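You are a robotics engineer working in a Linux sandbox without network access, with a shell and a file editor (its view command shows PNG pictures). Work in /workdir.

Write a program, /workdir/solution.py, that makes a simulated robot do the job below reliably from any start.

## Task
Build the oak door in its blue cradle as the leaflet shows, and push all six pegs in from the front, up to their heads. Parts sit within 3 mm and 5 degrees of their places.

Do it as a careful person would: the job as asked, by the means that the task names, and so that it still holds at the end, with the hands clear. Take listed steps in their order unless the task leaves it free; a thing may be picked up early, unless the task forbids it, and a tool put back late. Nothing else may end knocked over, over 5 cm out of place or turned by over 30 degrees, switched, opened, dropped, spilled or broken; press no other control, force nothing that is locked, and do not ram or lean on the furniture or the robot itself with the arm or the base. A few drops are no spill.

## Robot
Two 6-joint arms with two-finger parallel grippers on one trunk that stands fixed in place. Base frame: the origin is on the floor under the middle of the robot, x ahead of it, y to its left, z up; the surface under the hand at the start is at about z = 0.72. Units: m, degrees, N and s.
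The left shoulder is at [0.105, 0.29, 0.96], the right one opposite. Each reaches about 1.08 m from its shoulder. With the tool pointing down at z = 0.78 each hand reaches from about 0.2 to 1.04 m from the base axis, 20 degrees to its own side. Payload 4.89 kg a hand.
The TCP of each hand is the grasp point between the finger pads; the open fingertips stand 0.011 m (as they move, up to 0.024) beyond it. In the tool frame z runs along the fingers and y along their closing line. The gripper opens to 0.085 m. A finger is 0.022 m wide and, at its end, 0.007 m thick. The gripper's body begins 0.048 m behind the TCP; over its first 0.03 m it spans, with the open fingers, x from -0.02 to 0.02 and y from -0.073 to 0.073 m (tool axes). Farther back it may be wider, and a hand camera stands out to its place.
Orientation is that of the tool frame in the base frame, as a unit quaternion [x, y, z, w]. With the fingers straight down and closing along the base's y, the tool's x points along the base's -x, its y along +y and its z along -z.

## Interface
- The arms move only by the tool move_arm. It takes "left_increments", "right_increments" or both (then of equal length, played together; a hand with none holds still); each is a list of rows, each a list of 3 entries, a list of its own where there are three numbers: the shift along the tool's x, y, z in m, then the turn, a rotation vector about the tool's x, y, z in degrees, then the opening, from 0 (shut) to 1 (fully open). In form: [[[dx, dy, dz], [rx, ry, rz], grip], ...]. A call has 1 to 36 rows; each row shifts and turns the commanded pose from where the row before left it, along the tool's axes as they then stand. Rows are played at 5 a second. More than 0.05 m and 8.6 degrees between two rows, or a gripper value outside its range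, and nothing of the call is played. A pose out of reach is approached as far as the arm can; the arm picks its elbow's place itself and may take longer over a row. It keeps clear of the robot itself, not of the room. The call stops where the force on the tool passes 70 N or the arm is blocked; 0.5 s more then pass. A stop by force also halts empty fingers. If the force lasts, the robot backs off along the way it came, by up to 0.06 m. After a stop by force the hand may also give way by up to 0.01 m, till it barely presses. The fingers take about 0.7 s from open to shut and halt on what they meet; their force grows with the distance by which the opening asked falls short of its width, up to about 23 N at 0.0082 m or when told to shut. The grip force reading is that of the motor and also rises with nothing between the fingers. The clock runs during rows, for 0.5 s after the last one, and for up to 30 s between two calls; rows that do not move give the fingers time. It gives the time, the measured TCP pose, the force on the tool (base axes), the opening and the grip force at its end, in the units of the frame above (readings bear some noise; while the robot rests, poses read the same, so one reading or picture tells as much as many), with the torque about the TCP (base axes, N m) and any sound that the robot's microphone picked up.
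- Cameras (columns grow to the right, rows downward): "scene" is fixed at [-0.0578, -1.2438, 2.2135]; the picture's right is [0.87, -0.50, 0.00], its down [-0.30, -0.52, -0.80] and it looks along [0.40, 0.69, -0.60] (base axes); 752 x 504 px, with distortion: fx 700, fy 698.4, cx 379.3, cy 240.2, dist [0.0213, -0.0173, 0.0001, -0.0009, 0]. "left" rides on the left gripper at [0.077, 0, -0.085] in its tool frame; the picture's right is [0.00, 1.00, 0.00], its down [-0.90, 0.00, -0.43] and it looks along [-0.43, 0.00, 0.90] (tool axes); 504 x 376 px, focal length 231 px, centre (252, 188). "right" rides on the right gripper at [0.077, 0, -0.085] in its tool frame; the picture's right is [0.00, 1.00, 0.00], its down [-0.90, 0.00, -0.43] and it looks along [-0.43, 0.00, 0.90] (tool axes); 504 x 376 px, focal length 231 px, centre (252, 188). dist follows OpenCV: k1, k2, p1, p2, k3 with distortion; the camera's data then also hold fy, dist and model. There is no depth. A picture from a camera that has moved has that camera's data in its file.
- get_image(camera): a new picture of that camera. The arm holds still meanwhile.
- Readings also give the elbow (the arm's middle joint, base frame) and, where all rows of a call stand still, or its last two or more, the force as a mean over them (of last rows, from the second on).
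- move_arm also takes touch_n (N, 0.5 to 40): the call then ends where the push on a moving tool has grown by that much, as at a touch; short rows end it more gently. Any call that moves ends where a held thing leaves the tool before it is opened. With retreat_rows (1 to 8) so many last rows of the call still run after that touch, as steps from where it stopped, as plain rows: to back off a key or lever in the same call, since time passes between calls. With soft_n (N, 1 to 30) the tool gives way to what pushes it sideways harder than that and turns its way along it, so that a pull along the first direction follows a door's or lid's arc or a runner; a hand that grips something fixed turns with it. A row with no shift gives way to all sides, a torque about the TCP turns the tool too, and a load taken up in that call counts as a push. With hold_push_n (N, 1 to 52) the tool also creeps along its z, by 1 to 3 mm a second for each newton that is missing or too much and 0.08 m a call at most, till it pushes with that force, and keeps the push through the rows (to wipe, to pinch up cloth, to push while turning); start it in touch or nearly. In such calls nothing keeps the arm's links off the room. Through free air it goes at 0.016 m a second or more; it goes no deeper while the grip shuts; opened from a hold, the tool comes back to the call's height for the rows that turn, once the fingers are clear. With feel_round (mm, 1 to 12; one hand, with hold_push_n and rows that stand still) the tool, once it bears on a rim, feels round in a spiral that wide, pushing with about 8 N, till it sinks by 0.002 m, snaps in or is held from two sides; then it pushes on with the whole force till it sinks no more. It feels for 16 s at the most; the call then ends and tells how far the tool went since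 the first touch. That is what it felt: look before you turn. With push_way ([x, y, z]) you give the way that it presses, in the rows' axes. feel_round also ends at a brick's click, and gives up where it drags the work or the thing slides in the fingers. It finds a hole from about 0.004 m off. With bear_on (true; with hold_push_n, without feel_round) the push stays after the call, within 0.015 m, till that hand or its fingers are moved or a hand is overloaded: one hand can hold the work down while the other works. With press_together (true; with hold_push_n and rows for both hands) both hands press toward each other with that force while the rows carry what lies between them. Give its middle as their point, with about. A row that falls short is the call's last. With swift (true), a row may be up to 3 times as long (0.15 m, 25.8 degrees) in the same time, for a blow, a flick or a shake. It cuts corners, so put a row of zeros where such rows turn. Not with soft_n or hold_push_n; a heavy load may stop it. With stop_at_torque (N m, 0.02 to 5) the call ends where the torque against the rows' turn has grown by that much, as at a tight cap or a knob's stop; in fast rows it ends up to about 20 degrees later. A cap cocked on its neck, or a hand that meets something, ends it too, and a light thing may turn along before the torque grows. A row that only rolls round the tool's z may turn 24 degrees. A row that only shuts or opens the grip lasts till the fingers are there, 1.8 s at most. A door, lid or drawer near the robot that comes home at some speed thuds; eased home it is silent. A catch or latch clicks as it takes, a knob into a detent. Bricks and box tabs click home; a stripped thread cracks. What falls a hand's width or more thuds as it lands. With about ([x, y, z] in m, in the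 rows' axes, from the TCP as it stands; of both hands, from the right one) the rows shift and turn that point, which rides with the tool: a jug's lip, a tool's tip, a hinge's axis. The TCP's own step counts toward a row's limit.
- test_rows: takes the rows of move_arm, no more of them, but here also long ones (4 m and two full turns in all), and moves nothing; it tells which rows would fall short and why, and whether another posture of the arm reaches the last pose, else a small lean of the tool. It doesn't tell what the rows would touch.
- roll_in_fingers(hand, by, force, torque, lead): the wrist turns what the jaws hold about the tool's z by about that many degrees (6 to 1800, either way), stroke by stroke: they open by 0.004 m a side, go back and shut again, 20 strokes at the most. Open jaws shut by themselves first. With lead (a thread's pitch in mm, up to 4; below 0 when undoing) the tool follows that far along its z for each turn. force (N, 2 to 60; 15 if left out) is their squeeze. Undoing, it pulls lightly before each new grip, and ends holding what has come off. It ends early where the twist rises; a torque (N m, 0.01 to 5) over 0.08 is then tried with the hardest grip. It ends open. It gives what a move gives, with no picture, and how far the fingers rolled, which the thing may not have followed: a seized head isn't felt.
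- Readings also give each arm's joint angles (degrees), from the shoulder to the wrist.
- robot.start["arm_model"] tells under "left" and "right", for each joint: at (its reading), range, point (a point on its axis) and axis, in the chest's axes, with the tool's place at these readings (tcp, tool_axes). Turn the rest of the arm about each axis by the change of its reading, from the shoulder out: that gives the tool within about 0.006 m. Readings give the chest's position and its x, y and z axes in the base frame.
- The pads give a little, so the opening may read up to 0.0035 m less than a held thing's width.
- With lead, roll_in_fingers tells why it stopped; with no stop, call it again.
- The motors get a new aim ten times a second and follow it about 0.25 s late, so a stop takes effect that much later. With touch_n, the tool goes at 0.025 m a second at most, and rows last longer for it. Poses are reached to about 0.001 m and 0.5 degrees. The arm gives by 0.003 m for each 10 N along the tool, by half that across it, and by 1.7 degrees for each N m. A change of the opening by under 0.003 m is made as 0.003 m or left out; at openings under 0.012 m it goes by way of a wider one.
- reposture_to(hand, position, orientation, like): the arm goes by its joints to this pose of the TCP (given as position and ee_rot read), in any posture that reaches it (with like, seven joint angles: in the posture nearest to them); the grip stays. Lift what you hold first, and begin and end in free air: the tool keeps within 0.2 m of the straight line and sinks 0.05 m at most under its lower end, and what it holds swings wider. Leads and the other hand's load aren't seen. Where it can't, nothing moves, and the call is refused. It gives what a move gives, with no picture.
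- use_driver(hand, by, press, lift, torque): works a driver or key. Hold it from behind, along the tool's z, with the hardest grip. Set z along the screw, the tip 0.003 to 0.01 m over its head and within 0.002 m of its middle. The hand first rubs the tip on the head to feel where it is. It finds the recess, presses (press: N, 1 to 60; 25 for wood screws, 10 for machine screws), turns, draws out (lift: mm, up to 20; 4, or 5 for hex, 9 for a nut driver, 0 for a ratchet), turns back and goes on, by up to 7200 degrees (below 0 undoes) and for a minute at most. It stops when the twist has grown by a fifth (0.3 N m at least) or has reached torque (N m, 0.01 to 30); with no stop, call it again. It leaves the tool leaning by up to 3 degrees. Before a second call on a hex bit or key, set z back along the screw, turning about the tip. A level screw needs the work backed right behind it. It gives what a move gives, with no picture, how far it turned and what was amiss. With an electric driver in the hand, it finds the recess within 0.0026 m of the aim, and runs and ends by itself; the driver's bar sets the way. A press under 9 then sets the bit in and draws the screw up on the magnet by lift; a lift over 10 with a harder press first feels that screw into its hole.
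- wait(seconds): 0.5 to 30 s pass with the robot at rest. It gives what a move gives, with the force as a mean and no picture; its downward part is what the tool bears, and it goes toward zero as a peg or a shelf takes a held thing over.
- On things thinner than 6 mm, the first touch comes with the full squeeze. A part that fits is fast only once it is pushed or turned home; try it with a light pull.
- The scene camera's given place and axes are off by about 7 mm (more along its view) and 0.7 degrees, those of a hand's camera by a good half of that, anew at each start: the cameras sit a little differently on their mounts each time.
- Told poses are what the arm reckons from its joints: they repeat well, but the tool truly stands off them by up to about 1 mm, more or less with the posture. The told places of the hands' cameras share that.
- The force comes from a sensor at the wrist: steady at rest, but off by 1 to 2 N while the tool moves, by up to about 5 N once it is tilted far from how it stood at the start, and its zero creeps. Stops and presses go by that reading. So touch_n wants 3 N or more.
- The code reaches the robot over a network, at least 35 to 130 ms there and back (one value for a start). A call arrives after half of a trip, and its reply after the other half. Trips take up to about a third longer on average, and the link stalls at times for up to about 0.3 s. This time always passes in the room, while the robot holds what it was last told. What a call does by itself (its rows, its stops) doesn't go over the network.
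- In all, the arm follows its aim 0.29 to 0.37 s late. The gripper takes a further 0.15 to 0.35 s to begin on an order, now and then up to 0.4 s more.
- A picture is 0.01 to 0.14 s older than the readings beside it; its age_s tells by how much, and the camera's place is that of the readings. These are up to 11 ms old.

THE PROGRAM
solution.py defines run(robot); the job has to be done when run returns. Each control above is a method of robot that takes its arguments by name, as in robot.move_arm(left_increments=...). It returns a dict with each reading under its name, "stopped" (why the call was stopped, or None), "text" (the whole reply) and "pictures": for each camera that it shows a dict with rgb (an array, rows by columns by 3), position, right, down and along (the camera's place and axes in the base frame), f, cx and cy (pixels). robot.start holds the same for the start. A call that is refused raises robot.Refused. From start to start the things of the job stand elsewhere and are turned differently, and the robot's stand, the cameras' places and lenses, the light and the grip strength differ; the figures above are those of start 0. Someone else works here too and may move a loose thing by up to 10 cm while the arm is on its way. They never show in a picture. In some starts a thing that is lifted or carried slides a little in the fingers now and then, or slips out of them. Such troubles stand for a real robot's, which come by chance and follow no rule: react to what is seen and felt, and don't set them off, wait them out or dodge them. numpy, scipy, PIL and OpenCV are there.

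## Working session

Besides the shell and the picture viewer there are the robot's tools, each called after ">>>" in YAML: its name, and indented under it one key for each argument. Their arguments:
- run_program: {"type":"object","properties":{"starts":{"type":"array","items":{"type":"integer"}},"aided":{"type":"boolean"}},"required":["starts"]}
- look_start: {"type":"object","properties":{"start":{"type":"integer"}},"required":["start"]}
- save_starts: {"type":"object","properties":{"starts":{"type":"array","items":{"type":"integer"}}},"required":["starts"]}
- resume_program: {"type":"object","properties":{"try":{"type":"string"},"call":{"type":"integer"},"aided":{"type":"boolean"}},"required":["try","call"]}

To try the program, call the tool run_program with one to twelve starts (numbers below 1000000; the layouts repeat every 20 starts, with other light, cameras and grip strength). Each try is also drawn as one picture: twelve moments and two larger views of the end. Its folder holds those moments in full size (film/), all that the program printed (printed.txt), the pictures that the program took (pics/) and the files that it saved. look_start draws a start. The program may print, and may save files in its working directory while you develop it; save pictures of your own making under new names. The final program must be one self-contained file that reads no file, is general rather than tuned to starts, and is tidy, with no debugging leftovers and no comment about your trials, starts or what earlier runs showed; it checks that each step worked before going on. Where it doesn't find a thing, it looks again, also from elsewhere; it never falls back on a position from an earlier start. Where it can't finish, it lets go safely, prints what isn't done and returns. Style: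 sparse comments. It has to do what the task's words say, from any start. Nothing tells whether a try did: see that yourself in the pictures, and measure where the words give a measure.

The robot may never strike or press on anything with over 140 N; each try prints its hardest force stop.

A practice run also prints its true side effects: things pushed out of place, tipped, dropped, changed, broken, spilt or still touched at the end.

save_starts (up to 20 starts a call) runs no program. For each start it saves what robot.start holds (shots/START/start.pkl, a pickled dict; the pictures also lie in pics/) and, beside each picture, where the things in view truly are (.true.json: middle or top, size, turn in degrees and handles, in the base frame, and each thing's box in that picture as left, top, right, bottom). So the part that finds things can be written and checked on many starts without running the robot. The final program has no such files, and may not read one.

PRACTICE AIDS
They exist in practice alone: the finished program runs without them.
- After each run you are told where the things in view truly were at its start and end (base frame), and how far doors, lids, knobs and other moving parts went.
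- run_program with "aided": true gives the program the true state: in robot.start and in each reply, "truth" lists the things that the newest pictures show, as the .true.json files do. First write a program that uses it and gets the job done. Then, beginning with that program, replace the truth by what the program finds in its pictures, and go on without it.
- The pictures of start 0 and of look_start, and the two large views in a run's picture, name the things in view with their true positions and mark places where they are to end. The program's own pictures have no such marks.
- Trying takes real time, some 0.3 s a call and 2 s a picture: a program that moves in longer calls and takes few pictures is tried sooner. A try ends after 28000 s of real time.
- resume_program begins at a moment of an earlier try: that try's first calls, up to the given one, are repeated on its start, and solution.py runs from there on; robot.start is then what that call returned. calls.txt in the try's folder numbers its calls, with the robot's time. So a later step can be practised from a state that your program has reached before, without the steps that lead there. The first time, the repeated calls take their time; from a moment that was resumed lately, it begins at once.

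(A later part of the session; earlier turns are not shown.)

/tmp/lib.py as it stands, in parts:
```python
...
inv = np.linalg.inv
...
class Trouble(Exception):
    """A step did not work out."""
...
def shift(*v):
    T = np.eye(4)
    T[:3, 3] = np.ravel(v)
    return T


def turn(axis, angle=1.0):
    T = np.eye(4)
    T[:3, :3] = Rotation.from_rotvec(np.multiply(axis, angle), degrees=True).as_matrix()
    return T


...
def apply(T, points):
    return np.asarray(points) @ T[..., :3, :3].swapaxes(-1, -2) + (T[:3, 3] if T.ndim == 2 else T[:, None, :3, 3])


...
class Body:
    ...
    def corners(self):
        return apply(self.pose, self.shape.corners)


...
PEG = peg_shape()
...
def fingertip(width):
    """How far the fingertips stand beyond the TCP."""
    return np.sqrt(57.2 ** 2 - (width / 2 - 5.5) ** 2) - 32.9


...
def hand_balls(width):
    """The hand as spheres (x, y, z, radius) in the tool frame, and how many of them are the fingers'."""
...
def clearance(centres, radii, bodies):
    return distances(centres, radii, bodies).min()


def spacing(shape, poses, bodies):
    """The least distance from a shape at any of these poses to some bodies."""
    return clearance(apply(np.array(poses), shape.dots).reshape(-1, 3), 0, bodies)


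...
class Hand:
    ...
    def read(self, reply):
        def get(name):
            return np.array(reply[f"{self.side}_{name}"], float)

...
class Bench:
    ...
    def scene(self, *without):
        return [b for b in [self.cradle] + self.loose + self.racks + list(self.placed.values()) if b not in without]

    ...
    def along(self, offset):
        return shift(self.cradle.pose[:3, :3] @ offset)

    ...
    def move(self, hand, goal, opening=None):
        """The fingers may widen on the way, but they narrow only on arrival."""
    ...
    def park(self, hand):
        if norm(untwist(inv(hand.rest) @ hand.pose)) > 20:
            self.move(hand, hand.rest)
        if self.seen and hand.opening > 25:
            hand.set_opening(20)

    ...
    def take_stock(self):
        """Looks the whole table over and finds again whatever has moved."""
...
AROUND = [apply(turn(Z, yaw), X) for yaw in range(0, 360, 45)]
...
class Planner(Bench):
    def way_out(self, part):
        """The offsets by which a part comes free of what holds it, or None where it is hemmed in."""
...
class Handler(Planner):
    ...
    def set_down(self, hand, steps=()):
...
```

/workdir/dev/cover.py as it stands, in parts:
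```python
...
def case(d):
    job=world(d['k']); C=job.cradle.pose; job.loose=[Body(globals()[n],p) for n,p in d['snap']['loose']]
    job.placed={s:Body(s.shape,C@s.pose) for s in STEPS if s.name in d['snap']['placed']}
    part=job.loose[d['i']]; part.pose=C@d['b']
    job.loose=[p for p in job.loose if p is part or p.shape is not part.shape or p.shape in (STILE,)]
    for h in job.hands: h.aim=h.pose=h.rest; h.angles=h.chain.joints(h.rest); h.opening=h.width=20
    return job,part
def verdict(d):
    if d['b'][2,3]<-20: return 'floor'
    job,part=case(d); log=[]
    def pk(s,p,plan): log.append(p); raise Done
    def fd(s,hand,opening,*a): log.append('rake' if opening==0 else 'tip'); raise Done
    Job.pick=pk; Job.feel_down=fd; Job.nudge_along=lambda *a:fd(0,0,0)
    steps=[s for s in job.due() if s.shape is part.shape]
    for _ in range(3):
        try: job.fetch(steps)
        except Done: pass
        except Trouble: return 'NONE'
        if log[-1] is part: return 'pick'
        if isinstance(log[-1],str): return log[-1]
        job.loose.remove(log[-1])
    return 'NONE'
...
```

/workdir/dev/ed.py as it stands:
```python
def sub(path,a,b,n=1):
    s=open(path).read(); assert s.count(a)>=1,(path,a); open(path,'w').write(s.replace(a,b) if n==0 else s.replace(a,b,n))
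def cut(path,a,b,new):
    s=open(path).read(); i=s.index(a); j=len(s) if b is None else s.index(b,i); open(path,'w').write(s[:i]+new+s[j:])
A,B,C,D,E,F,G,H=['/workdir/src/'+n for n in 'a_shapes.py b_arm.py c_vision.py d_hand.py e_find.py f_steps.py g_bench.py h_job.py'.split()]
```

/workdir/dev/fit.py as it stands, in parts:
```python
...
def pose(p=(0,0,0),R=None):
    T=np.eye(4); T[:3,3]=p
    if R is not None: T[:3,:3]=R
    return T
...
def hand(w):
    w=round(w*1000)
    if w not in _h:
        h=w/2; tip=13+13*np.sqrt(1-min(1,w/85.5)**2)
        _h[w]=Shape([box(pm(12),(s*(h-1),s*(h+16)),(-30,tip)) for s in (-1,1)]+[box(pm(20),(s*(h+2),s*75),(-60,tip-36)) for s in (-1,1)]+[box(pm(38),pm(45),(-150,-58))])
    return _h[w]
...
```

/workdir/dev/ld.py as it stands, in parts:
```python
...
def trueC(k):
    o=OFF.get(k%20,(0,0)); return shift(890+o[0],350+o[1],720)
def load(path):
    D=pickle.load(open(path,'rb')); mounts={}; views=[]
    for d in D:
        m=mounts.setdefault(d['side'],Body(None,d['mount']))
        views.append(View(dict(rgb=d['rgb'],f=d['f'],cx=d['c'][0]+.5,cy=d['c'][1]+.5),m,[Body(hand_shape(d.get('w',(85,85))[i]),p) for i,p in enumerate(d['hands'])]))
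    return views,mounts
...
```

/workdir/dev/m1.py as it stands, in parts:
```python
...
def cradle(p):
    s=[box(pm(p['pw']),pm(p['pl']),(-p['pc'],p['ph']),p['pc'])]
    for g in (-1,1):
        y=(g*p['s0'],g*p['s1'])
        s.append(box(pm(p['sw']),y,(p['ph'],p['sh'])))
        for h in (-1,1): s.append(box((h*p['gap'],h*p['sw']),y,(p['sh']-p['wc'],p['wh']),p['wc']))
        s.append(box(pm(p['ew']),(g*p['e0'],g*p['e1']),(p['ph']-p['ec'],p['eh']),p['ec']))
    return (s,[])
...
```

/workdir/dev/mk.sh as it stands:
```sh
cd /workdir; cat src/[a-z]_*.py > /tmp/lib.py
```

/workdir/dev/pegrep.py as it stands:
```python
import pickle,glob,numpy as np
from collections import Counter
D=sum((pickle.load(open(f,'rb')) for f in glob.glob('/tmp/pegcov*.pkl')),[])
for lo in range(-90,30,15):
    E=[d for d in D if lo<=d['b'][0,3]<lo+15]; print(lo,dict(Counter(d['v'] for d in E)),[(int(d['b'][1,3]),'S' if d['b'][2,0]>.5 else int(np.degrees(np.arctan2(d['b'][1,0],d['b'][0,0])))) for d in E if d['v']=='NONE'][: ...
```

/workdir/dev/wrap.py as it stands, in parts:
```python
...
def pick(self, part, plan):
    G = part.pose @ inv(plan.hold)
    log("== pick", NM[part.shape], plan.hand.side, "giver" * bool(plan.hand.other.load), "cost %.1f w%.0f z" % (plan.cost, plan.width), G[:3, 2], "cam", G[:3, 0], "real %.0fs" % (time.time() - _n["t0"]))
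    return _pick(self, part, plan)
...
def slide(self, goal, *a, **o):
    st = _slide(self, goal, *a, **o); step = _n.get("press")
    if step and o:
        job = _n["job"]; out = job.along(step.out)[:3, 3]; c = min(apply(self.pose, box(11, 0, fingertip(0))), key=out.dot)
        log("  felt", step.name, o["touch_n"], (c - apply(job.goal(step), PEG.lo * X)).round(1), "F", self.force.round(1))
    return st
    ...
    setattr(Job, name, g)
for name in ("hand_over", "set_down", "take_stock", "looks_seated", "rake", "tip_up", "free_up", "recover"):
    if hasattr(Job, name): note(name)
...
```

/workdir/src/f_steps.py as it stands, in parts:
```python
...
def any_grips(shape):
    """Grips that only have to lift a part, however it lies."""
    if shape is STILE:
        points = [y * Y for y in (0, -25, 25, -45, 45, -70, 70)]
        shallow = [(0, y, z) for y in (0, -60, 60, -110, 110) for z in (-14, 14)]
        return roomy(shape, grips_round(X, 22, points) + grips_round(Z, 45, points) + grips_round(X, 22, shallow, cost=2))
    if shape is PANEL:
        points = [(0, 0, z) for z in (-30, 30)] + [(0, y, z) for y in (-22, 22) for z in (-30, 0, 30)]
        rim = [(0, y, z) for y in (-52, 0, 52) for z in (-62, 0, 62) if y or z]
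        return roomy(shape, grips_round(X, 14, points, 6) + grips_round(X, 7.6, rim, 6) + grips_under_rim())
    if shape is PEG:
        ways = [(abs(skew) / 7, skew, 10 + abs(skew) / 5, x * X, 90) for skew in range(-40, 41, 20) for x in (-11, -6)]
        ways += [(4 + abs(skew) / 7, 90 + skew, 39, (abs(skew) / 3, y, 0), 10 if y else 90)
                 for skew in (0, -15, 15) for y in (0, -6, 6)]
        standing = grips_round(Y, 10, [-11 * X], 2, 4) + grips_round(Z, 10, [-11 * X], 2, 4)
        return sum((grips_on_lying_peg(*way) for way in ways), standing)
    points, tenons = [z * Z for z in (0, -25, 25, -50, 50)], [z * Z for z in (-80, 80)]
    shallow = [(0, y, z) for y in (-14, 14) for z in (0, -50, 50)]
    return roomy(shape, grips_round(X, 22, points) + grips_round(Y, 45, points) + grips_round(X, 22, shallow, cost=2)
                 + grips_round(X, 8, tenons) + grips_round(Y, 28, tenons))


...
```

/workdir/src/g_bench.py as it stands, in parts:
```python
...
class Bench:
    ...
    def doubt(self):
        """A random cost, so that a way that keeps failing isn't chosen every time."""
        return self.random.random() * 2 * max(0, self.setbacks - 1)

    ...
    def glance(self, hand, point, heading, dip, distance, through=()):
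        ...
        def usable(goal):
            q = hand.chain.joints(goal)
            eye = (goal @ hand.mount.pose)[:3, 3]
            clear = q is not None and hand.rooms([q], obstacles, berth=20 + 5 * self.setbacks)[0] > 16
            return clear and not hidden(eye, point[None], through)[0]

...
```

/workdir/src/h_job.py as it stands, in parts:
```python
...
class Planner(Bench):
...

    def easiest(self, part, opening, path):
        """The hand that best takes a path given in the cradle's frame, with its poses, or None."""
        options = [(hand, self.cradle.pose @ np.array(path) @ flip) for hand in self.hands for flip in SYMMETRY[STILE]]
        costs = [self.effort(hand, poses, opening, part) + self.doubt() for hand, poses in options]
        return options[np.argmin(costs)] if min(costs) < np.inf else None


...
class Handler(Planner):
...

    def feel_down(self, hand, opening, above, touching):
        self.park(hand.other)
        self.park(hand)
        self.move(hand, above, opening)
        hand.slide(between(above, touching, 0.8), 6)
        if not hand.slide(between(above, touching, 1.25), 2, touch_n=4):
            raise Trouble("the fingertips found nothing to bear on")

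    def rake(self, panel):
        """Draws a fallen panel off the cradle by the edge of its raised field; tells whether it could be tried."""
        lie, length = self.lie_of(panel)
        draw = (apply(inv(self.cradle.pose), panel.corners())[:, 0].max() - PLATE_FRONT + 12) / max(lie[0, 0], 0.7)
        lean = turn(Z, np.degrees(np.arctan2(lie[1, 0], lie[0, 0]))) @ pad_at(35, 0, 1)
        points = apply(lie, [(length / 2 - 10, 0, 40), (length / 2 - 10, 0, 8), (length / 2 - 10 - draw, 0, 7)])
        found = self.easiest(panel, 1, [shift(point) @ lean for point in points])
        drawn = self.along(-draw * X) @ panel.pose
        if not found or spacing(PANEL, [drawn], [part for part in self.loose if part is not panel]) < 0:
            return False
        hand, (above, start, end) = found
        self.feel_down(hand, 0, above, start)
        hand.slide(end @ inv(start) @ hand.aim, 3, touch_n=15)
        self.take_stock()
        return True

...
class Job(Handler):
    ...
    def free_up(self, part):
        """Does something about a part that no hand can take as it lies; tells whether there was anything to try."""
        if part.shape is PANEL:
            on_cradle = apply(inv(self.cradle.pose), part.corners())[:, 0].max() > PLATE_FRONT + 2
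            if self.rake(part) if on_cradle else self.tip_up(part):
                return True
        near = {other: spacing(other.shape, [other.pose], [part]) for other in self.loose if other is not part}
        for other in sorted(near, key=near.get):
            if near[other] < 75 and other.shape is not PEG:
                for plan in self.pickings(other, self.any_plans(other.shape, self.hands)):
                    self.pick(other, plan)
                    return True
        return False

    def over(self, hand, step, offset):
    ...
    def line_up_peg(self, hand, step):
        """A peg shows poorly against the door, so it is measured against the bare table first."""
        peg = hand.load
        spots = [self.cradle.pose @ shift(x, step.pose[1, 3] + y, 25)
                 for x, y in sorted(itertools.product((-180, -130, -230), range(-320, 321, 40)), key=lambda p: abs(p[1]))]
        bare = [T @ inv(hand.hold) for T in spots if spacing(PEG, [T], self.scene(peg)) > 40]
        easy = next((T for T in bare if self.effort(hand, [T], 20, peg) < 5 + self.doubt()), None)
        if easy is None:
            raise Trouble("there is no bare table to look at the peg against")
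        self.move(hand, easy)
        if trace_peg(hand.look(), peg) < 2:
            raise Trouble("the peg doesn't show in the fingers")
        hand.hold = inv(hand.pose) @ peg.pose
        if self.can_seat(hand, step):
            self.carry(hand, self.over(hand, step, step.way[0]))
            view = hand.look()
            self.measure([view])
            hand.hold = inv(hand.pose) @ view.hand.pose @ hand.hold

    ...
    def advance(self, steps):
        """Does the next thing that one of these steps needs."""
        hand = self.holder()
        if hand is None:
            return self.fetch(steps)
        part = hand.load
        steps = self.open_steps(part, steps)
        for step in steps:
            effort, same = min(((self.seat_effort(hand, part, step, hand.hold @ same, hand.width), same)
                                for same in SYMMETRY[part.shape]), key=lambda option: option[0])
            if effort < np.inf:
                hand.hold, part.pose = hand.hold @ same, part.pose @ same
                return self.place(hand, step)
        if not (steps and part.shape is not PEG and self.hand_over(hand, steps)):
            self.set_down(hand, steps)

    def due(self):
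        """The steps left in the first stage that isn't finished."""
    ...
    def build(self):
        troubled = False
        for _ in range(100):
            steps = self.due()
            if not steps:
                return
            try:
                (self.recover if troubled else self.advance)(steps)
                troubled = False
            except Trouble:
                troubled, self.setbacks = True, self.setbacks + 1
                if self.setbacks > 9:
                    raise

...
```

```bash
cd /workdir && sed -n 75,175p src/b_arm.py; cat dev/res.py dev/dev.sh dev/sum2.sh
```

```text
    def forward(self, qs):
        """Tool poses for rows of joint angles, with the centres and radii of spheres round the links."""
        q = np.radians(np.atleast_2d(qs)).T[..., None]
        sin, cos = np.sin, np.cos
        h = cos(q[0]) * X - sin(q[0]) * Y
        n = np.cross(h, Z)
        elbow = UPPER * (sin(q[1]) * h + cos(q[1]) * Z)
        wrist = elbow + FORE * (sin(q[1] + q[2]) * h + cos(q[1] + q[2]) * Z)
        a = cos(q[3] - q[1] - q[2]) * h + sin(q[3] - q[1] - q[2]) * Z
        z = cos(q[4]) * n + sin(q[4]) * np.cross(a, n)
        x = sin(q[5]) * np.cross(z, a) - cos(q[5]) * a
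        knee = wrist + OFFSET * n
        centre = knee + WRIST * a
        links = [(138 * n + t * elbow, 90) for t in np.linspace(0.2, 1, 7)]
        links += [(elbow + t * (wrist - elbow), 60) for t in np.linspace(0, 1, 9)]
        links += [(wrist - 30 * n, 52), (wrist + 50 * n, 48), (knee, 50), (knee - 30 * a, 48), (knee + 50 * a, 46),
                  (centre, 50), (centre - 25 * z, 48)]
        T = np.tile(np.eye(4), (len(h), 1, 1))
        T[:, :3, 0], T[:, :3, 2] = x * self.mirror, z * self.mirror
        T[:, :3, 1] = np.cross(T[:, :3, 2], T[:, :3, 0])
        T[:, :3, 3] = (centre + TOOL * z) * self.mirror + self.base
        return T, np.stack([p for p, _ in links], 1) * self.mirror + self.base, np.array([r for _, r in links])

    def balls(self, qs, tool_balls):
        T, links, radii = self.forward(qs)
        centres = np.concatenate([apply(T, tool_balls[:, :3]), links], 1)
        return centres.reshape(-1, 3), np.tile(np.r_[tool_balls[:, 3], radii], len(T))


def distances(centres, radii, bodies):
    """The distance from each of some spheres to the nearest of some bodies."""
    least = np.full(len(centres), np.inf)
    for body in bodies:
        local = apply(inv(body.pose), centres)
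        for lo, hi in body.shape.bounds:
            out = np.maximum(lo - local, local - hi)
            least = np.minimum(least, np.sqrt((out.clip(0) ** 2).sum(1)) + out.max(1).clip(None, 0))
    return least - radii


def clearance(centres, radii, bodies):
    return distances(centres, radii, bodies).min()


def spacing(shape, poses, bodies):
    """The least distance from a shape at any of these poses to some bodies."""
    return clearance(apply(np.array(poses), shape.dots).reshape(-1, 3), 0, bodies)


def gaps(some, others):
    """The distance from each of some spheres to the nearest of some others, up to 100."""
    (centres, radii), (other_centres, other_radii) = some, others
    outside = np.maximum(other_centres.min(0) - centres, centres - other_centres.max(0)).max(1)
    near, least = outside < 150 + radii, np.full(len(centres), 100.0)
    least[near] = (cdist(centres[near], other_centres) - other_radii - radii[near, None]).min(1, initial=100)
    return least


def gap(some, others):
    return gaps(some, others).min()


def joint_line(a, b, step):
    return np.linspace(a, b, int(np.ceil(abs((b - a) * JOINT_WEIGHTS).max() / step)) + 1)


def find_path(chain, start, goal, rooms):
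    """Joint waypoints to the goal, over and around what is in the way; rooms(qs) are their clearances."""
    first, last = rooms([start, goal])
    needed = np.clip(0.7 * min(first, last) - 1, 0.3, 12)
    if last < needed:
        return None

    def free(a, b):
        line = joint_line(a, b, 0.8)
        least = np.minimum(needed, first - 2 + abs((line - start) * JOINT_WEIGHTS).max(1))
        return (rooms(line[::5]) >= least[::5]).all() and (rooms(line) >= least).all()

    if free(start, goal):
        return [start, goal]
    nodes = [start, goal]
    for T in chain.forward([start, goal, (start + goal) / 2])[0]:
        moves = itertools.product((0, -60, -150), (0, -130, 130), (0, 60, 150, 260))
        poses = [shift(move) @ T for move in moves if move[0] or move[2]]
        poses += [shift(25, 0, up) @ T for up in (40, 150)] + [T @ shift(-back * Z) for back in (50, 150)]
        nodes += [q for q in map(chain.joints, poses) if q is not None and rooms([q])[0] >= needed + 2]
    lengths, checked = cdist(nodes * JOINT_WEIGHTS, nodes * JOINT_WEIGHTS, "chebyshev") + 8, set()
    for _ in range(300):
        before, route = dijkstra(lengths, indices=1, return_predecessors=True)[1], [0]
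        while before[route[-1]] >= 0:
            route.append(before[route[-1]])
        if route[-1] != 1:
            break
        for i, j in zip(route, route[1:]):
            if (i, j) not in checked and not free(nodes[i], nodes[j]):
                lengths[i, j] = lengths[j, i] = np.inf
                break
            checked.add((i, j))
        else:
            return [nodes[i] for i in route]
    return None
import sys,pickle,subprocess
# res.py RUN CALL [script] : solution.py resumes with the state saved at that call
run,call=sys.argv[1:3]; subprocess.run(['sh','dev/mk.sh'])
st=pickle.load(open(f'runs/{run}/state{int(call):03d}.pkl','rb'))
s=pickle.load(open(f'shots/{int(run.split("start")[1])%20}/start.pkl','rb'))
st['arm_model']=s['arm_model']; st['chest']=list(map(float,s['chest position']))
for h in st['hands']: h['brink']=float(h['brink']); h['opening']=float(h['opening'])
src=open('/tmp/lib.py').read()+open('dev/wrap.py').read()+'\n_ST='+repr(st)+'''
def experiment(job): job.build()
def run(robot):
    spy=Spy(robot); st=_ST; _n["calls"]=st["call"]
    pic=dict(position=[0,0,0],right=X,down=Y,along=Z,rgb=np.zeros(3))
    spy.start={**robot.start,"arm_model":st["arm_model"],"chest position":st["chest"],"pictures":dict(left=pic,right=pic)}
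    job=Job(spy); job.seen=True; job.cradle.pose=np.array(st['cradle'])
    mk=lambda L:[Body(globals()[n],np.array(p)) for n,p in L]
    job.loose,job.racks=mk(st['loose']),mk(st['racks']); job.placed={s:Body(s.shape,np.array(st['placed'][s.name])) for s in STEPS if s.name in st['placed']}
    for h,d in zip(job.hands,st['hands']):
        h.mount.pose=np.array(d['mount']); h.aim=np.array(d['aim']); h.opening=d['opening']; h.brink=d['brink']
        if d['load'] is not None: h.load=job.loose[d['load']]; h.hold=np.array(d['hold'])
    try: experiment(job)
    except Exception: log(traceback.format_exc()); print(traceback.format_exc()[-400:])
    dump_state(job,"state%03d.pkl" % _n["calls"]); log("done real %.0fs call %d" % (time.time() - _n["t0"],_n["calls"]))
'''+(open(sys.argv[3]).read() if len(sys.argv)>3 else '')
open('solution.py','w').write(src); exec(compile(src,'s','exec'),{})
cd /workdir; sh dev/mk.sh; cat /tmp/lib.py dev/wrap.py | sed "s/^DROPS = {} #DROPS/DROPS = ${1:-dict()}/" > solution.py; python3 -c "exec(open('/tmp/lib.py').read())"
#!/bin/bash
# one compact line per event
for d in "$@"; do echo "## $d $(tail -1 $d/log.txt)"; grep -v "^    [a-z_~^]" $d/log.txt | sed 's/\[ */[/g; s/  */ /g; s/\. / /g; s/\.\]/]/g' | awk '
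/DROP/{printf "\n %s", $0; ev=1; next} /lost at/{printf "\n NATURAL%s", $0; ev=1; next}
/HUNT/{k=$2 $3 $6 $7 $8; if (k!=last) printf " |H %s %s%s %s %s", $2, ($3=="True"?"":"NO"), $6, $7, $8; last=k; next}
/^== pick/{ if ($5=="giver") printf " |ho"; else if (ev) printf " |pick %s %s c%s %s", $3, substr($4,1,1), $6, $7; next}
/TROUBLE/{ if ($0!~/slipped/) {sub(/!! TROUBLE /,""); printf " |!!%s", substr($0,1,28)}; next}
/^== (set_down|rake|tip_up)/{printf " |%s", $2; next} /MISS/{printf " |MISS"; next} /BAD/{printf " |BAD"; next} /Error|Refused/{printf " |%s", $0; next} /seated -> False/{printf " |unseated"; next}
/stopped in row.*(block|passed)/{printf " |BLOCK"; next}
/CHECK.* ok/{n++; ev=0} END{print "\n  placed",n}' | cut -c1-420 | grep -v "^$"; done
```

```bash
cd /workdir && export OMP_NUM_THREADS=1 OPENBLAS_NUM_THREADS=1; ls -la /tmp/drops; python3 dev/rep.py 0 1 2 3 4 5 6; python3 dev/pegrep.py; cat dev/t7.py; sed -n 262,270p src/h_job.py
```

```text
total 520
drwxr-xr-x  2 agent agent  4096 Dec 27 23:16 .
drwxrwxrwt 12 root  root   4096 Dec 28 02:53 ..
-rw-r--r--  1 agent agent 64660 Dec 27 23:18 0.pkl
-rw-r--r--  1 agent agent 64660 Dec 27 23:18 1.pkl
-rw-r--r--  1 agent agent 64660 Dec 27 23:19 3.pkl
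-rw-r--r--  1 agent agent 64660 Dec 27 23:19 4.pkl
-rw-r--r--  1 agent agent 65425 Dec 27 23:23 v0.pkl
-rw-r--r--  1 agent agent 65424 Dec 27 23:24 v1.pkl
-rw-r--r--  1 agent agent 65383 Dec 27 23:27 v3.pkl
-rw-r--r--  1 agent agent 65387 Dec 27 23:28 v4.pkl
0 len 290 {'pick': 88, 'NONE': 8} NONE behind 5
1 len 374 {'pick': 93, 'NONE': 3} NONE behind 1
2 len 735 {'pick': 95, 'NONE': 1} NONE behind 1
3 len 641 {'pick': 91, 'NONE': 5} NONE behind 3
4 len 840 {'rake': 6, 'NONE': 15, 'pick': 74, 'tip': 1} NONE behind 15
5 len 750 {'pick': 79, 'NONE': 14, 'rake': 2, 'tip': 1} NONE behind 12
6 len 469 {'pick': 91, 'NONE': 5} NONE behind 5
0 0 NONE from [-11   0 133] to [76  6 11] up [ 1.  0. -0.]
0 2 NONE from [ -11 -158  214] to [  72 -221   11] up [-1. -0.  0.]
0 3 NONE from [  0   0 160] to [ 39   0 156] up [-0.4 -0.   0.9]
0 4 NONE from [  0  79 160] to [141  80   7] up [-1. -0. -0.]
0 4 NONE from [  0  79 160] to [112 159  10] up [ 1. -0. -0.]
0 4 NONE from [  0  79 160] to [117  87  10] up [-1.   0.  -0.1]
0 5 NONE from [  0 -79 160] to [108 -75  62] up [-0.6 -0.   0.8]
0 5 NONE from [  0 -79 160] to [110 -89  63] up [-0.5  0.   0.8]
0 5 NONE from [  0 -79 160] to [107 -76  61] up [-0.6 -0.   0.8]
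0 5 NONE from [  0 -79 160] to [ 81 -75 103] up [-1.  -0.   0.3]
1 0 NONE from [-11  -1 133] to [73 -3 11] up [1. 0. 0.]
1 0 NONE from [-11  -1 133] to [76 -5 11] up [ 1. -0. -0.]
1 1 NONE from [-138  227  181] to [-33 222  30] up [-0.6  0.8  0.1]
1 3 NONE from [-11  -1 214] to [128   4  12] up [-1. -0.  0.]
1 4 NONE from [  0  79 160] to [136  84   7] up [-1. -0.  0.]
1 4 NONE from [  0  79 160] to [117  69  10] up [-1.  -0.  -0.1]
1 4 NONE from [  0  79 160] to [142  76   7] up [-1.  0.  0.]
1 4 NONE from [  0  79 160] to [142  80   7] up [-1.  0. -0.]
1 4 NONE from [  0  79 160] to [117  74  10] up [-1.   0.  -0.1]
1 4 NONE from [  0  79 160] to [142  78   7] up [-1. -0.  0.]
1 5 NONE from [  0 -79 160] to [ 81 -76 103] up [-1.  -0.   0.3]
1 5 NONE from [  0 -79 160] to [ 93 -83  60] up [-0.7 -0.   0.7]
1 5 NONE from [  0 -79 160] to [ 59 -10  56] up [ 0.7 -0.7 -0.1]
1 5 NONE from [ -89 -218  202] to [ -67 -210   39] up [-0.9  0.   0.5]
1 6 NONE from [  0   0 303] to [ 61 -47 130] up [ 0.7 -0.6  0.4]
3 0 NONE from [-55   0 134] to [-80   0  11] up [1. 0. 0.]
3 0 NONE from [-55   0 134] to [-75  -4  11] up [ 1.  0. -0.]
3 0 NONE from [-11   0 133] to [79  3 11] up [ 1. -0. -0.]
3 1 NONE from [  0 158 160] to [-38 236  24] up [-0.5 -0.8 -0. ]
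3 4 NONE from [  0  79 160] to [142  79   7] up [-1. -0. -0.]
3 4 NONE from [  0  79 160] to [142  79   7] up [-1. -0.  0.]
3 5 NONE from [  0 -79 160] to [107 -76  61] up [-0.6 -0.   0.8]
3 5 NONE from [  0 -79 160] to [ 81 -82 103] up [-1.   0.   0.3]
3 5 NONE from [  0 -79 160] to [105 -79  61] up [-0.6 -0.   0.8]
3 5 NONE from [  0 -79 160] to [ 76 -76 110] up [-1.   0.1  0.1]
3 6 NONE from [  0   0 247] to [  7   0 246] up [ 0.2 -0.  -1. ]
3 6 NONE from [  0   0 247] to [  7   0 246] up [ 0.2  0.  -1. ]
4 0 NONE from [-55   2 134] to [-78  -5  11] up [1. 0. 0.]
4 0 NONE from [  0   0 132] to [ 79 -15  11] up [ 1. -0. -0.]
4 1 NONE from [-11 156 214] to [129 167  12] up [-1.  -0.   0.1]
4 3 NONE from [  0   0 160] to [-45   0 151] up [0.6 0.  0.8]
4 3 NONE from [-94 235 158] to [  0 226  18] up [ 0.9  0.3 -0. ]
4 3 NONE from [  0   0 213] to [140  22  11] up [-1.  0. -0.]
4 4 NONE from [  0  79 160] to [118  71  10] up [-1.   0.  -0.1]
4 4 NONE from [  0  79 160] to [72 26 55] up [ 0.8  0.4 -0.4]
4 4 NONE from [  0  79 160] to [145  80   7] up [-1. -0.  0.]
4 4 NONE from [  0  79 160] to [142  77   7] up [-1. -0.  0.]
4 5 NONE from [  18 -321  128] to [  52 -370   48] up [ 0.9 -0.3  0.3]
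4 5 NONE from [  30 -320  113] to [   4 -314   65] up [0.5 0.  0.9]
4 6 NONE from [  0   0 247] to [  7   0 246] up [ 0.2  0.  -1. ]
4 6 NONE from [  0   0 247] to [  7   0 246] up [ 0.2  0.  -1. ]
-90 {'pick': 39, 'NONE': 1} [(267, -142)]
-75 {'pick': 37} []
-60 {'pick': 16, 'NONE': 1} [(-144, 80)]
-45 {'pick': 29, 'NONE': 4} [(114, -168), (116, -163), (-16, 'S'), (150, 68)]
-30 {'pick': 11, 'NONE': 17} [(-167, -169), (140, 126), (139, -123), (-168, -143), (-49, 'S'), (-134, -73), (-166, 71), (169, 146), (48, -170)]
-15 {'NONE': 21, 'pick': 2} [(6, 77), (-134, 123), (1, -116), (35, 118), (20, -146), (-171, -170), (125, 71), (-145, -114), (-151, 31)]
0 {'NONE': 26, 'pick': 2} [(147, 174), (154, -176), (30, -52), (-148, 173), (-15, 88), (0, -69), (-161, 21), (3, -110), (3, 33)]
15 {'NONE': 32, 'pick': 2} [(146, 2), (-14, -75), (-33, 'S'), (15, 7), (35, 'S'), (50, 'S'), (18, 138), (-41, 17), (0, 'S')]
exec(open('/workdir/dev/ld.py').read())
class R: pass
def world(k):
    robot=R(); robot.start=pickle.load(open(f'/workdir/shots/{k}/start.pkl','rb'))
    job=Job(robot); C=job.cradle.pose=trueC(k); job.seen=True
    for t in json.load(open(f'/workdir/shots/{k}/pics/000_left.true.json'))['things']:
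        if 'stile' in t['name']: job.loose.append(Body(STILE,shift(np.array(t['centre'])*1000+.5*Z)@turn(Z,t['yaw']+90)@turn(Y,t['tilt'])))
    for sh,p in [(END_RAIL,(-180,290,103)),(END_RAIL,(-80,290,103)),(CENTRE_RAIL,(20,290,103)),(PANEL,(-50,-320,78.5)),(PANEL,(30,-320,78.5))]+[(PEG,(-149.3,-425+38*i,33)) for i in range(6)]:
        job.loose.append(Body(sh,C@shift(p)@turn(Y,-4*(sh is PEG)))); job.racks.append(Body(RACKS[sh],C@shift(p)))
    for h in job.hands: h.brink=C[0,3]-250
    return job
OUT=[]
def play(self,poses,**o):
    self.aim=self.pose=poses[-1]; q=self.chain.joints(self.pose); self.angles=self.angles if q is None else q
    if self.opening>0: self.width=self.opening
    else: self.width=self.want
    if self.load: self.load.pose=self.pose@self.hold
    if o.get('touch_n') and self.load and self.sj.step_out is not None: pass
Hand.play=play; Hand.look=lambda self,*a: 'view'
snap=lambda *a,**k:1; fit=lambda *a,**k:None; support=lambda *a:(1,1)
trace_peg=lambda *a:9; Job.press_home=lambda s,h,st:(s.count(st,h.load),s.release(h))
turn_right=lambda *a:None; Job.measure=lambda *a:1; Job.find_in_fingers=lambda *a:None
class FV:
    def __init__(s,h): s.hand=Body(None,h.pose)
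Hand.look=lambda self,*a: FV(self)
_pick=Job.pick
def pick(self,part,plan):
    plan.hand.want=plan.width; plan.hand.sj=self; self.step_out=None; OUT.append('%s%s%.1f'%('>'*bool(plan.hand.other.load),plan.hand.side[0],plan.cost)); return _pick(self,part,plan)
Job.pick=pick
def insert(self,hand,step,aside): hand.play([self.seat(step,hand.hold)]); return True
Job.insert=insert
_w=Job.witness
def witness(self,hand,step):
    v=_w(self,hand,step); OUT.append('' if len(v)>1 else '(NONE)'); return v
Job.witness=witness
_sd=Job.set_down
def sd(self,*a): OUT.append('DOWN'); return _sd(self,*a)
Job.set_down=sd
def dry(job,n=60):
    for h in job.hands: job.park(h)
    for _ in range(n):
        steps=job.due(); done=len(job.placed)
        if not steps: break
        try: job.advance(steps)
        except Trouble as e: OUT.append(steps[0].name+' !! '+str(e)); break
        if len(job.placed)>done: OUT.append('|')
if __name__=='__main__':
  for k in map(int,sys.argv[1:]):
    job=world(k); t=time.time(); OUT.clear(); dry(job)
    print(k,' '.join(filter(None,OUT)),round(time.time()-t,1),flush=True)
    def set_down(self, hand, steps=()):
        part, tool = hand.load, self.resting_place(hand, steps)
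        self.park(hand.other)
        self.move(hand, shift(40 * Z) @ tool)
        hand.slide(tool, 6, touch_n=5)
        hand.slide(shift(-15 * Z) @ hand.aim, 2, touch_n=4)
        part.pose = shift((self.cradle.pose[2, 3] - part.corners()[:, 2].min()) * Z) @ part.pose
        self.release(hand)
```

```bash
cd /workdir && for d in runs/02[4-9]_* runs/03*; do awk -v d=$d '/^== place/{p=$3" "$4" "$5} /^== pick/{p="pick "$3} /^== (hand_over|set_down)/{p=p" "$2} /lost at/{print d, p, $0}' $d/log.txt; done | sed 's/stopped in row/row/; s/(.* hand)//; s/: the held thing left the tool.* of / of /; s/  */ /g' | cut -c6-130
```

```text
024_start44 left rail left #55 lost at [ -4. 158. 267.] row 5 of 5 thud
025_start42 pick centre #145 lost at [-119. 220. 92.] row 11 of 11 
025_start42 left panel left #296 lost at [ -61. -136. 391.] row 13 of 15 thud
025_start42 upper left peg #490 lost at [-117. 167. 145.] row 7 of 13 
025_start42 upper right peg #578 lost at [-205. -161. 43.] row 11 of 11 
026_start60 lower stile left #88 lost at [ -1. 0. 131.] row 5 of 5 
026_start65 left rail left #56 lost at [-113. 157. 266.] row 9 of 9 thud
026_start65 right panel left #356 lost at [-32. -78. 348.] row 6 of 6 thud
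026_start66 right panel left #356 lost at [-115. -46. 310.] row 5 of 29 thud
027_start81 right rail left #82 lost at [ -5. -158. 266.] row 6 of 7 thud
027_start81 upper stile left #236 lost at [-120. 16. 336.] row 13 of 15 thud
027_start81 upper left peg #385 lost at [-206. 153. 43.] row 17 of 18 
027_start81 upper centre peg #454 lost at [-78. 2. 247.] row 12 of 13 thud
027_start82 pick stile #30 lost at [-125. 44. 89.] row 11 of 11 
027_start82 upper left peg #397 lost at [-84. 162. 226.] row 11 of 13 thud
027_start83 lower right peg #305 lost at [ -74. -157. 95.] row 8 of 8 
027_start88 lower left peg #211 lost at [-208. 160. 43.] row 14 of 14 
027_start88 pick peg #380 lost at [-216. -386. 46.] row 9 of 9 
027_start90 pick stile #30 lost at [-102. -23. 82.] row 9 of 11 
027_start90 centre rail left #148 lost at [-113. 0. 267.] row 14 of 14 thud
027_start91 right rail left #79 lost at [-71. -37. 281.] row 7 of 15 thud
027_start91 centre rail left #122 lost at [-115. 1. 267.] row 15 of 15 thud
028_start44 upper centre peg #373 lost at [-137. 4. 108.] row 9 of 13 thud
028_start44 upper left peg #420 lost at [-99. 165. 195.] row 9 of 13 thud
028_start83 right rail left #81 lost at [-110. -157. 268.] row 15 of 15 thud
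028_start83 upper left peg #408 lost at [-182. 161. 65.] row 12 of 13 
028_start87 lower stile left #31 lost at [-111. -0. 147.] row 4 of 5 
028_start87 left rail left #129 lost at [ -6. 157. 267.] row 6 of 7 thud
028_start87 right panel left #281 lost at [-32. -74. 359.] row 6 of 6 thud
028_start87 lower centre peg #470 lost at [-207. -0. 42.] row 8 of 8 
028_start87 upper left peg #598 lost at [-187. -155. 87.] row 6 of 20 
028_start88 right rail left #79 lost at [-66. -9. 280.] row 5 of 15 
028_start88 pick centre #120 lost at [ 16. 290. 201.] row 10 of 11 
029_start44 lower stile right #33 lost at [-110. -1. 150.] None of 5 
029_start44 pick stile hand_over #278 lost at [-144. 128. 158.] None of 12 
029_start44 upper left peg #427 lost at [-154. 165. 103.] None of 13 
029_start83 upper stile left #202 lost at [-37. 6. 323.] None of 7 
029_start87 left rail left #55 lost at [-114. 157. 268.] None of 9 
029_start91 centre rail left #105 lost at [-113. 0. 266.] None of 14 
029_start91 upper left peg #356 lost at [-130. 165. 130.] None of 13 
030_start102 right panel left #160 lost at [ -91. -198. 267.] None of 15 
030_start105 upper left peg #278 lost at [-158. 170. 141.] None of 12 
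030_start106 lower left peg #215 lost at [-137. 158. 94.] None of 6 
031_start121 lower stile left #87 lost at [-111. 1. 150.] None of 5 
031_start121 pick end hand_over #256 lost at [-171. -61. 199.] None of 18 
031_start121 upper centre peg #722 lost at [-207. -0. 42.] None of 15 
031_start126 upper centre peg #503 lost at [-207. -0. 42.] None of 13 
031_start126 upper right peg #572 lost at [-146. -154. 209.] None of 11 
031_start133 lower right peg #762 lost at [-210. -175. 53.] None of 9 
031_start133 pick peg #922 lost at [-258. -179. 74.] None of 11 
031_start135 right panel right #163 lost at [-107. -90. 341.] None of 15 
031_start136 pick peg #556 lost at [-192. -353. 54.] None of 11 
```

```bash
cd /workdir && export OMP_NUM_THREADS=1 OPENBLAS_NUM_THREADS=1; cat > /tmp/z3.py <<'E'
exec(open('/workdir/dev/ld.py').read())
for k in range(20):
    T={}
    for f in glob.glob(f'/workdir/shots/{k}/pics/*.true.json'):
        for t in json.load(open(f))['things']: T[t['name']]=t
    if k==0: print({n:(t.get('centre'),t.get('size'),t.get('yaw'),t.get('tilt')) for n,t in T.items()})
    for n,t in T.items():
        if not any(w in n for w in ('stile','rail','panel','peg','cradle')): print(k,n,apply(inv(trueC(k)),1000*np.array(t['centre'])),t['size'],t.get('yaw'),t.get('tilt'),end=' | ')
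    print()
E
python3 /tmp/z3.py | cut -c1-900
```

```text
{'grooved door stile': ([0.683, 0.317, 0.742], [0.36, 0.022, 0.045], -91.0, 180), 'end door rail': ([0.81, 0.64, 0.823], [0.045, 0.022, 0.19], -90.0, 0), 'centre door rail': ([0.91, 0.64, 0.823], [0.045, 0.022, 0.19], -90.0, 0), 'raised door panel': ([0.92, 0.03, 0.798], [0.126, 0.014, 0.145], -90.0, 0), 'square headed peg': ([0.741, -0.075, 0.753], [0.01, 0.039, 0.01], -90.0, 4)}











11 door leaflet [ 194. -325.  133.] [0.42, 0.193, 0.265] -87.0 0 | 
```

View /workdir/start0/pics/000_scene.png

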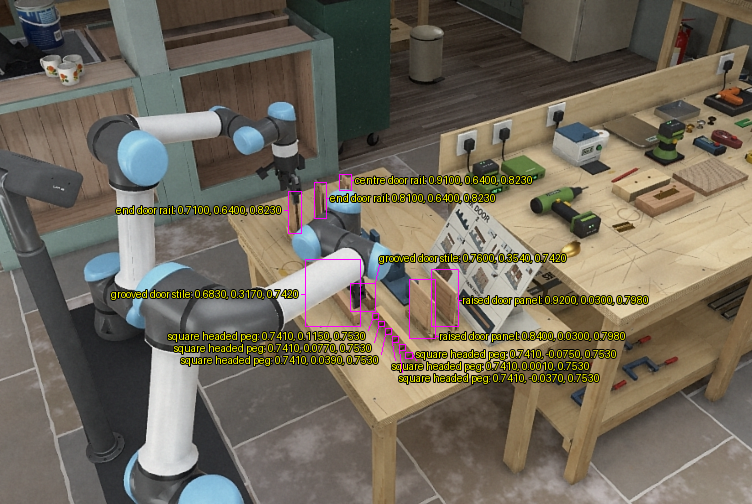

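```bash
cd /workdir && export OMP_NUM_THREADS=1 OPENBLAS_NUM_THREADS=1; cat > /tmp/z3.py <<'E'
exec(open('/workdir/dev/ld.py').read())
seen={}
for d in sorted(glob.glob('/workdir/runs/*_start*')):
    k=int(d.split('start')[1])
    if k%20 in seen: continue
    for f in glob.glob(d+'/tour1.pkl')+glob.glob(d+'/fit00*.pkl'):
        try: T=pickle.load(open(f,'rb')).get('truth')
        except Exception: continue
        T=T['things'] if isinstance(T,dict) else T
        for t in T or []:
            if 'leaf' in t['name']: seen[k%20]=(apply(inv(trueC(k)),1000*np.array(t['centre'])),t['size'],t['yaw'])
for k in sorted(seen): print(k,seen[k])
E
python3 /tmp/z3.py; grep -rl leaflet runs/*/*.txt runs/*/film/*.json 2>/dev/null | head -5; ls runs/030_start100 | grep -v -E "^(fit|state)"
```

```text
0 (array([ 188., -291.,  133.]), [0.42, 0.193, 0.265], -95.0)
1 (array([ 201., -259.,  133.]), [0.42, 0.193, 0.265], -86.0)
2 (array([ 179., -224.,  133.]), [0.42, 0.193, 0.265], -90.0)
3 (array([ 174., -175.,  133.]), [0.42, 0.193, 0.265], -96.0)
4 (array([ 161., -235.,  133.]), [0.42, 0.193, 0.265], -88.0)
5 (array([ 218., -231.,  133.]), [0.42, 0.193, 0.265], -93.0)
6 (array([ 181., -305.,  133.]), [0.42, 0.193, 0.265], -98.0)
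7 (array([ 179., -311.,  133.]), [0.42, 0.193, 0.265], -91.0)
8 (array([ 204., -307.,  133.]), [0.42, 0.193, 0.265], -90.0)
11 (array([ 194., -325.,  133.]), [0.42, 0.193, 0.265], -87.0)
13 (array([ 170., -220.,  133.]), [0.42, 0.193, 0.265], -93.0)
15 (array([ 162., -217.,  133.]), [0.42, 0.193, 0.265], -91.0)
16 (array([ 185., -278.,  133.]), [0.42, 0.193, 0.265], -85.0)
calls.txt
film
film.png
log.txt
pics
printed.txt
solution.py
tour1.pkl
```

```bash
cd /workdir && export OMP_NUM_THREADS=1 OPENBLAS_NUM_THREADS=1; cp -r src /tmp/src_v10; cat > /tmp/e.py <<'E'
exec(open('/workdir/dev/ed.py').read())
sub(H,'''        spots = [self.cradle.pose @ shift(x, step.pose[1, 3] + y, 25)
                 for x, y in sorted(itertools.product((-180, -130, -230), range(-320, 321, 40)), key=lambda p: abs(p[1]))]
        bare = [T @ inv(hand.hold) for T in spots if spacing(PEG, [T], self.scene(peg)) > 40]
''','''        spots = [self.cradle.pose @ shift(x, step.pose[1, 3] + y, 25)
                 for y, x in itertools.product(sorted(range(-320, 321, 40), key=abs), (-180, -230))]
        bare = [T @ inv(hand.hold) for T in spots if spacing(PEG, [T, T @ shift(65, 0, -20)], self.scene(peg)) > 40]
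''')
sub(H,'''            self.set_down(hand, steps)

    def due''','''            self.setbacks += 1
            self.set_down(hand, steps)

    def due''')
sub(H,'''        for _ in range(100):''','''        for _ in range(150):''')
sub(H,'''self.setbacks > 9''','''self.setbacks > 14''')
sub(G,'''self.random.random() * 2 * max(0, self.setbacks - 1)''','''self.random.random() * 2 * np.clip(self.setbacks - 1, 0, 4)''')
sub(G,'''berth=20 + 5 * self.setbacks)''','''berth=20 + 5 * min(self.setbacks, 8))''')
sub(F,'''(4 + abs(skew) / 7, 90 + skew, 39''','''(4 + abs(skew) / 7 + abs(y) / 3, 90 + skew, 39''')
sub(H,'''                    self.pick(other, plan)
                    return True
        return False
''','''                    self.pick(other, plan)
                    return True
        return self.shove(part)
''')
sub(H,'''    def easiest(self, part''','''    def shoves(self, part):
        """Paths in the cradle's frame along which the shut fingertips would push a part into the open."""
        def room(way, *reaches):
            return spacing(part.shape, [self.along(reach * way) @ part.pose for reach in reaches], self.scene(part))

        lie, balls = Body(part.shape, inv(self.cradle.pose) @ part.pose), hand_balls(1)[0]
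        heights = [height for height in (3, 15, 30) if height < lie.corners()[:, 2].max() - 5]
        for way in sorted(AROUND, key=lambda way: 25 * way[0] - room(way, 60)):
            if way[0] > 0.1 or room(way, 60) < 8 or room(way, 15, 30, 45) < min(0, room(way, 0)) - 1:
                continue
            for aside, height, lean, yaw in itertools.product((0, -0.5, 0.5), heights, (0, 15, 30, 45), (0, 90)):
                tool, across = turn(Y, 180 - lean) @ turn(Z, yaw), np.cross(way, Z)
                middle = lie.pose[:3, 3] + aside * across * np.ptp(lie.corners() @ across) / 2
                lowest = (apply(tool, balls[:, :3])[:, 2] - balls[:, 3]).min()
                tool = shift(*(middle - apply(tool, fingertip(1) * Z))[:2], height - lowest) @ tool
                for back in range(200, 0, -3):
                    if clearance(apply(tool, balls[:, :3]) - back * way, balls[:, 3], [lie]) < 3:
                        yield [shift(reach * way + up * Z) @ tool for reach, up in ((-back, 50), (-back, 0), (65 - back, 0))]
                        break

    def easiest(self, part''')
sub(H,'''    def rake(self, panel)''','''    def shove(self, part):
        """Pushes a part away from what hems it in; tells whether it could be tried."""
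        found = next(filter(None, (self.easiest(part, 1, path) for path in self.shoves(part))), None)
        if found:
            hand, (above, start, end) = found
            self.hover(hand, 0, above)
            if hand.slide(start, 5, touch_n=5):
                raise Trouble("the fingertips didn't get behind the part")
            hand.slide(end, 4, touch_n=12)
            part.pose = shift((hand.pose - start)[:3, 3]) @ part.pose
            self.take_stock()
        return bool(found)

    def rake(self, panel)''')
sub(H,'''    def feel_down(self, hand, opening, above, touching):
        self.park(hand.other)
        self.park(hand)
        self.move(hand, above, opening)
''','''    def hover(self, hand, opening, above):
        self.park(hand.other)
        self.park(hand)
        self.move(hand, above, opening)

    def feel_down(self, hand, opening, above, touching):
        self.hover(hand, opening, above)
''')
E
python3 /tmp/e.py; sh dev/mk.sh; sed -i 's/Job.pick=pk; Job.feel_down=fd;/Job.pick=pk; Job.feel_down=fd; Job.hover=lambda s,*a:(log.append("shove"),(_ for _ in ()).throw(Done()));/' dev/cover.py; sed -i 's/"rake", "tip_up"/"rake", "shove", "tip_up"/' dev/wrap.py; sed -i 's/set_down|rake|tip_up/set_down|rake|shove|tip_up/' dev/sum2.sh
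cat > /tmp/c2.py <<'E'
exec(open('/workdir/dev/cover.py').read().split("if __name__=='__main__':\n  for k")[0])
files=sorted(glob.glob('/tmp/drops/v*.pkl')) if sys.argv[1]=='0' else glob.glob('/tmp/pegcov*.pkl')
for f in files:
    for d in pickle.load(open(f,'rb')):
        if d['v']=='NONE' and d['b'][0,3]<(20 if sys.argv[1]=='0' else -5):
            t=time.time(); print(d['k'],d['n'],d['b'][:3,3].round().astype(int),'up',d['b'][2,:3].round(1),verdict(d),round(time.time()-t),flush=True)
E
python3 /tmp/c2.py 0 > /tmp/c2a.txt 2>&1 & python3 /tmp/c2.py 1 > /tmp/c2b.txt 2>&1; wait; cat /tmp/c2a.txt; awk '{print $(NF-1)}' /tmp/c2b.txt | sort | uniq -c; grep -v NONE /tmp/c2b.txt; tail -3 /tmp/c2b.txt
```

```text
1 1 [-33 222  30] up [-0.6  0.8  0.1] NONE 9
1 5 [ -67 -210   39] up [-0.9  0.   0.5] NONE 2
3 0 [-80   0  11] up [1. 0. 0.] shove 3
3 0 [-75  -4  11] up [ 1.  0. -0.] shove 6
3 1 [-38 236  24] up [-0.5 -0.8 -0. ] pick 4
3 6 [  7   0 246] up [ 0.2 -0.  -1. ] NONE 2
3 6 [  7   0 246] up [ 0.2  0.  -1. ] NONE 2
4 0 [-78  -5  11] up [1. 0. 0.] shove 6
4 3 [-45   0 151] up [0.6 0.  0.8] pick 1
4 3 [  0 226  18] up [ 0.9  0.3 -0. ] NONE 2
4 5 [   4 -314   65] up [0.5 0.  0.9] pick 1
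4 6 [  7   0 246] up [ 0.2  0.  -1. ] NONE 2
4 6 [  7   0 246] up [ 0.2  0.  -1. ] NONE 2
     29 NONE
      5 shove
6 10 [-31 114  17] up [0. 0. 1.] shove 4
6 10 [-40 117  17] up [0. 0. 1.] shove 4
0 10 [-30 -17  31] up [1. 0. 0.] shove 4
4 7 [-33 150  17] up [0. 0. 1.] shove 5
4 10 [ -26 -178   31] up [1. 0. 0.] shove 5
4 10 [ -19 -139   17] up [0. 0. 1.] NONE 3
4 10 [ -26 -178   31] up [1. 0. 0.] shove 5
4 10 [-16  37  17] up [0. 0. 1.] NONE 4
```

```bash
cd /workdir && export OMP_NUM_THREADS=1 OPENBLAS_NUM_THREADS=1; cat > /tmp/c3.py <<'E'
exec(open('/workdir/dev/cover.py').read().split("if __name__=='__main__':\n  for k")[0])
for f in sorted(glob.glob('/tmp/drops/v*.pkl')):
    for d in pickle.load(open(f,'rb')):
        if d['v']=='NONE' and tuple(d['b'][:3,3].round().astype(int)) in ((-33,222,30),(-67,-210,39),(0,226,18),(7,0,246)):
            job,part=case(d); print(d['k'],d['n'],d['b'][:3].round(2).tolist(), 'way_out',job.way_out(part))
            def room(way,*r): return spacing(part.shape,[job.along(x*way)@part.pose for x in r],job.scene(part))
            print([(w[:2].round(1).tolist(),round(room(w,0)),round(room(w,15,30,45)),round(room(w,60))) for w in AROUND], len(list(job.shoves(part))))
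E
python3 /tmp/c3.py
```

```text
1 1 [[-0.23, -0.3, 0.92, -33.4], [0.75, 0.55, 0.37, 221.51], [-0.62, 0.78, 0.1, 30.48]] way_out [array([-40.,   0.,   8.]), array([-40.,   0.,  48.])]
[([1.0, 0.0], -2, -9, -9), ([0.7, 0.7], -2, -8, -11), ([0.0, 1.0], -2, -10, -8), ([-0.7, 0.7], -2, -10, -7), ([-1.0, 0.0], -2, -4, 1), ([-0.7, -0.7], -2, -9, -8), ([-0.0, -1.0], -2, -9, -9), ([0.7, -0.7], -2, -9, -9)] 0
1 5 [[0.49, -0.17, 0.86, -67.29], [0.09, 0.98, 0.15, -209.69], [-0.87, 0.0, 0.5, 38.76]] way_out None
[([1.0, 0.0], -3, -11, -8), ([0.7, 0.7], -3, -11, -11), ([0.0, 1.0], -3, -10, -10), ([-0.7, 0.7], -3, -12, -12), ([-1.0, 0.0], -3, -12, -12), ([-0.7, -0.7], -3, -12, -12), ([-0.0, -1.0], -3, -6, -6), ([0.7, -0.7], -3, -11, -7)] 0
3 6 [[-0.99, 0.0, -0.15, 7.09], [0.0, 1.0, -0.0, 0.0], [0.15, -0.0, -0.99, 246.03]] way_out [array([75.,  0.,  8.]), array([75.,  0., 48.])]
[([1.0, 0.0], -4, 0, 42), ([0.7, 0.7], -4, -1, 24), ([0.0, 1.0], -4, -4, -4), ([-0.7, 0.7], -4, -3, 17), ([-1.0, 0.0], -4, -4, 34), ([-0.7, -0.7], -4, -3, 17), ([-0.0, -1.0], -4, -4, -4), ([0.7, -0.7], -4, -1, 24)] 181
3 6 [[-0.99, -0.0, -0.15, 7.09], [-0.0, 1.0, 0.0, -0.0], [0.15, 0.0, -0.99, 246.03]] way_out [array([75.,  0.,  8.]), array([75.,  0., 48.])]
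[([1.0, 0.0], -4, 0, 42), ([0.7, 0.7], -4, -1, 24), ([0.0, 1.0], -4, -4, -4), ([-0.7, 0.7], -4, -3, 17), ([-1.0, 0.0], -4, -4, 34), ([-0.7, -0.7], -4, -3, 17), ([-0.0, -1.0], -4, -4, -4), ([0.7, -0.7], -4, -1, 24)] 181
4 3 [[-0.01, 0.03, 1.0, 0.45], [0.34, -0.94, 0.03, 226.23], [0.94, 0.34, -0.0, 17.69]] way_out [array([-75.,   0.,   8.]), array([-75.,   0.,  48.])]
[([1.0, 0.0], 0, -1, -1), ([0.7, 0.7], 0, -8, -7), ([0.0, 1.0], 0, -7, -7), ([-0.7, 0.7], 0, -8, -6), ([-1.0, 0.0], 0, -1, -1), ([-0.7, -0.7], 0, -9, -9), ([-0.0, -1.0], 0, -9, -9), ([0.7, -0.7], 0, -9, -9)] 0
4 6 [[-0.99, -0.0, -0.15, 7.09], [-0.0, 1.0, 0.0, -0.0], [0.15, 0.0, -0.99, 246.03]] way_out [array([75.,  0.,  8.]), array([75.,  0., 48.])]
[([1.0, 0.0], -4, 0, 42), ([0.7, 0.7], -4, -1, 24), ([0.0, 1.0], -4, -4, -4), ([-0.7, 0.7], -4, -3, 17), ([-1.0, 0.0], -4, -4, 34), ([-0.7, -0.7], -4, -3, 17), ([-0.0, -1.0], -4, -4, -4), ([0.7, -0.7], -4, -1, 24)] 181
4 6 [[-0.99, -0.0, -0.15, 7.09], [-0.0, 1.0, 0.0, -0.0], [0.15, 0.0, -0.99, 246.03]] way_out [array([75.,  0.,  8.]), array([75.,  0., 48.])]
[([1.0, 0.0], -4, 0, 42), ([0.7, 0.7], -4, -1, 24), ([0.0, 1.0], -4, -4, -4), ([-0.7, 0.7], -4, -3, 17), ([-1.0, 0.0], -4, -4, 34), ([-0.7, -0.7], -4, -3, 17), ([-0.0, -1.0], -4, -4, -4), ([0.7, -0.7], -4, -1, 24)] 181
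```

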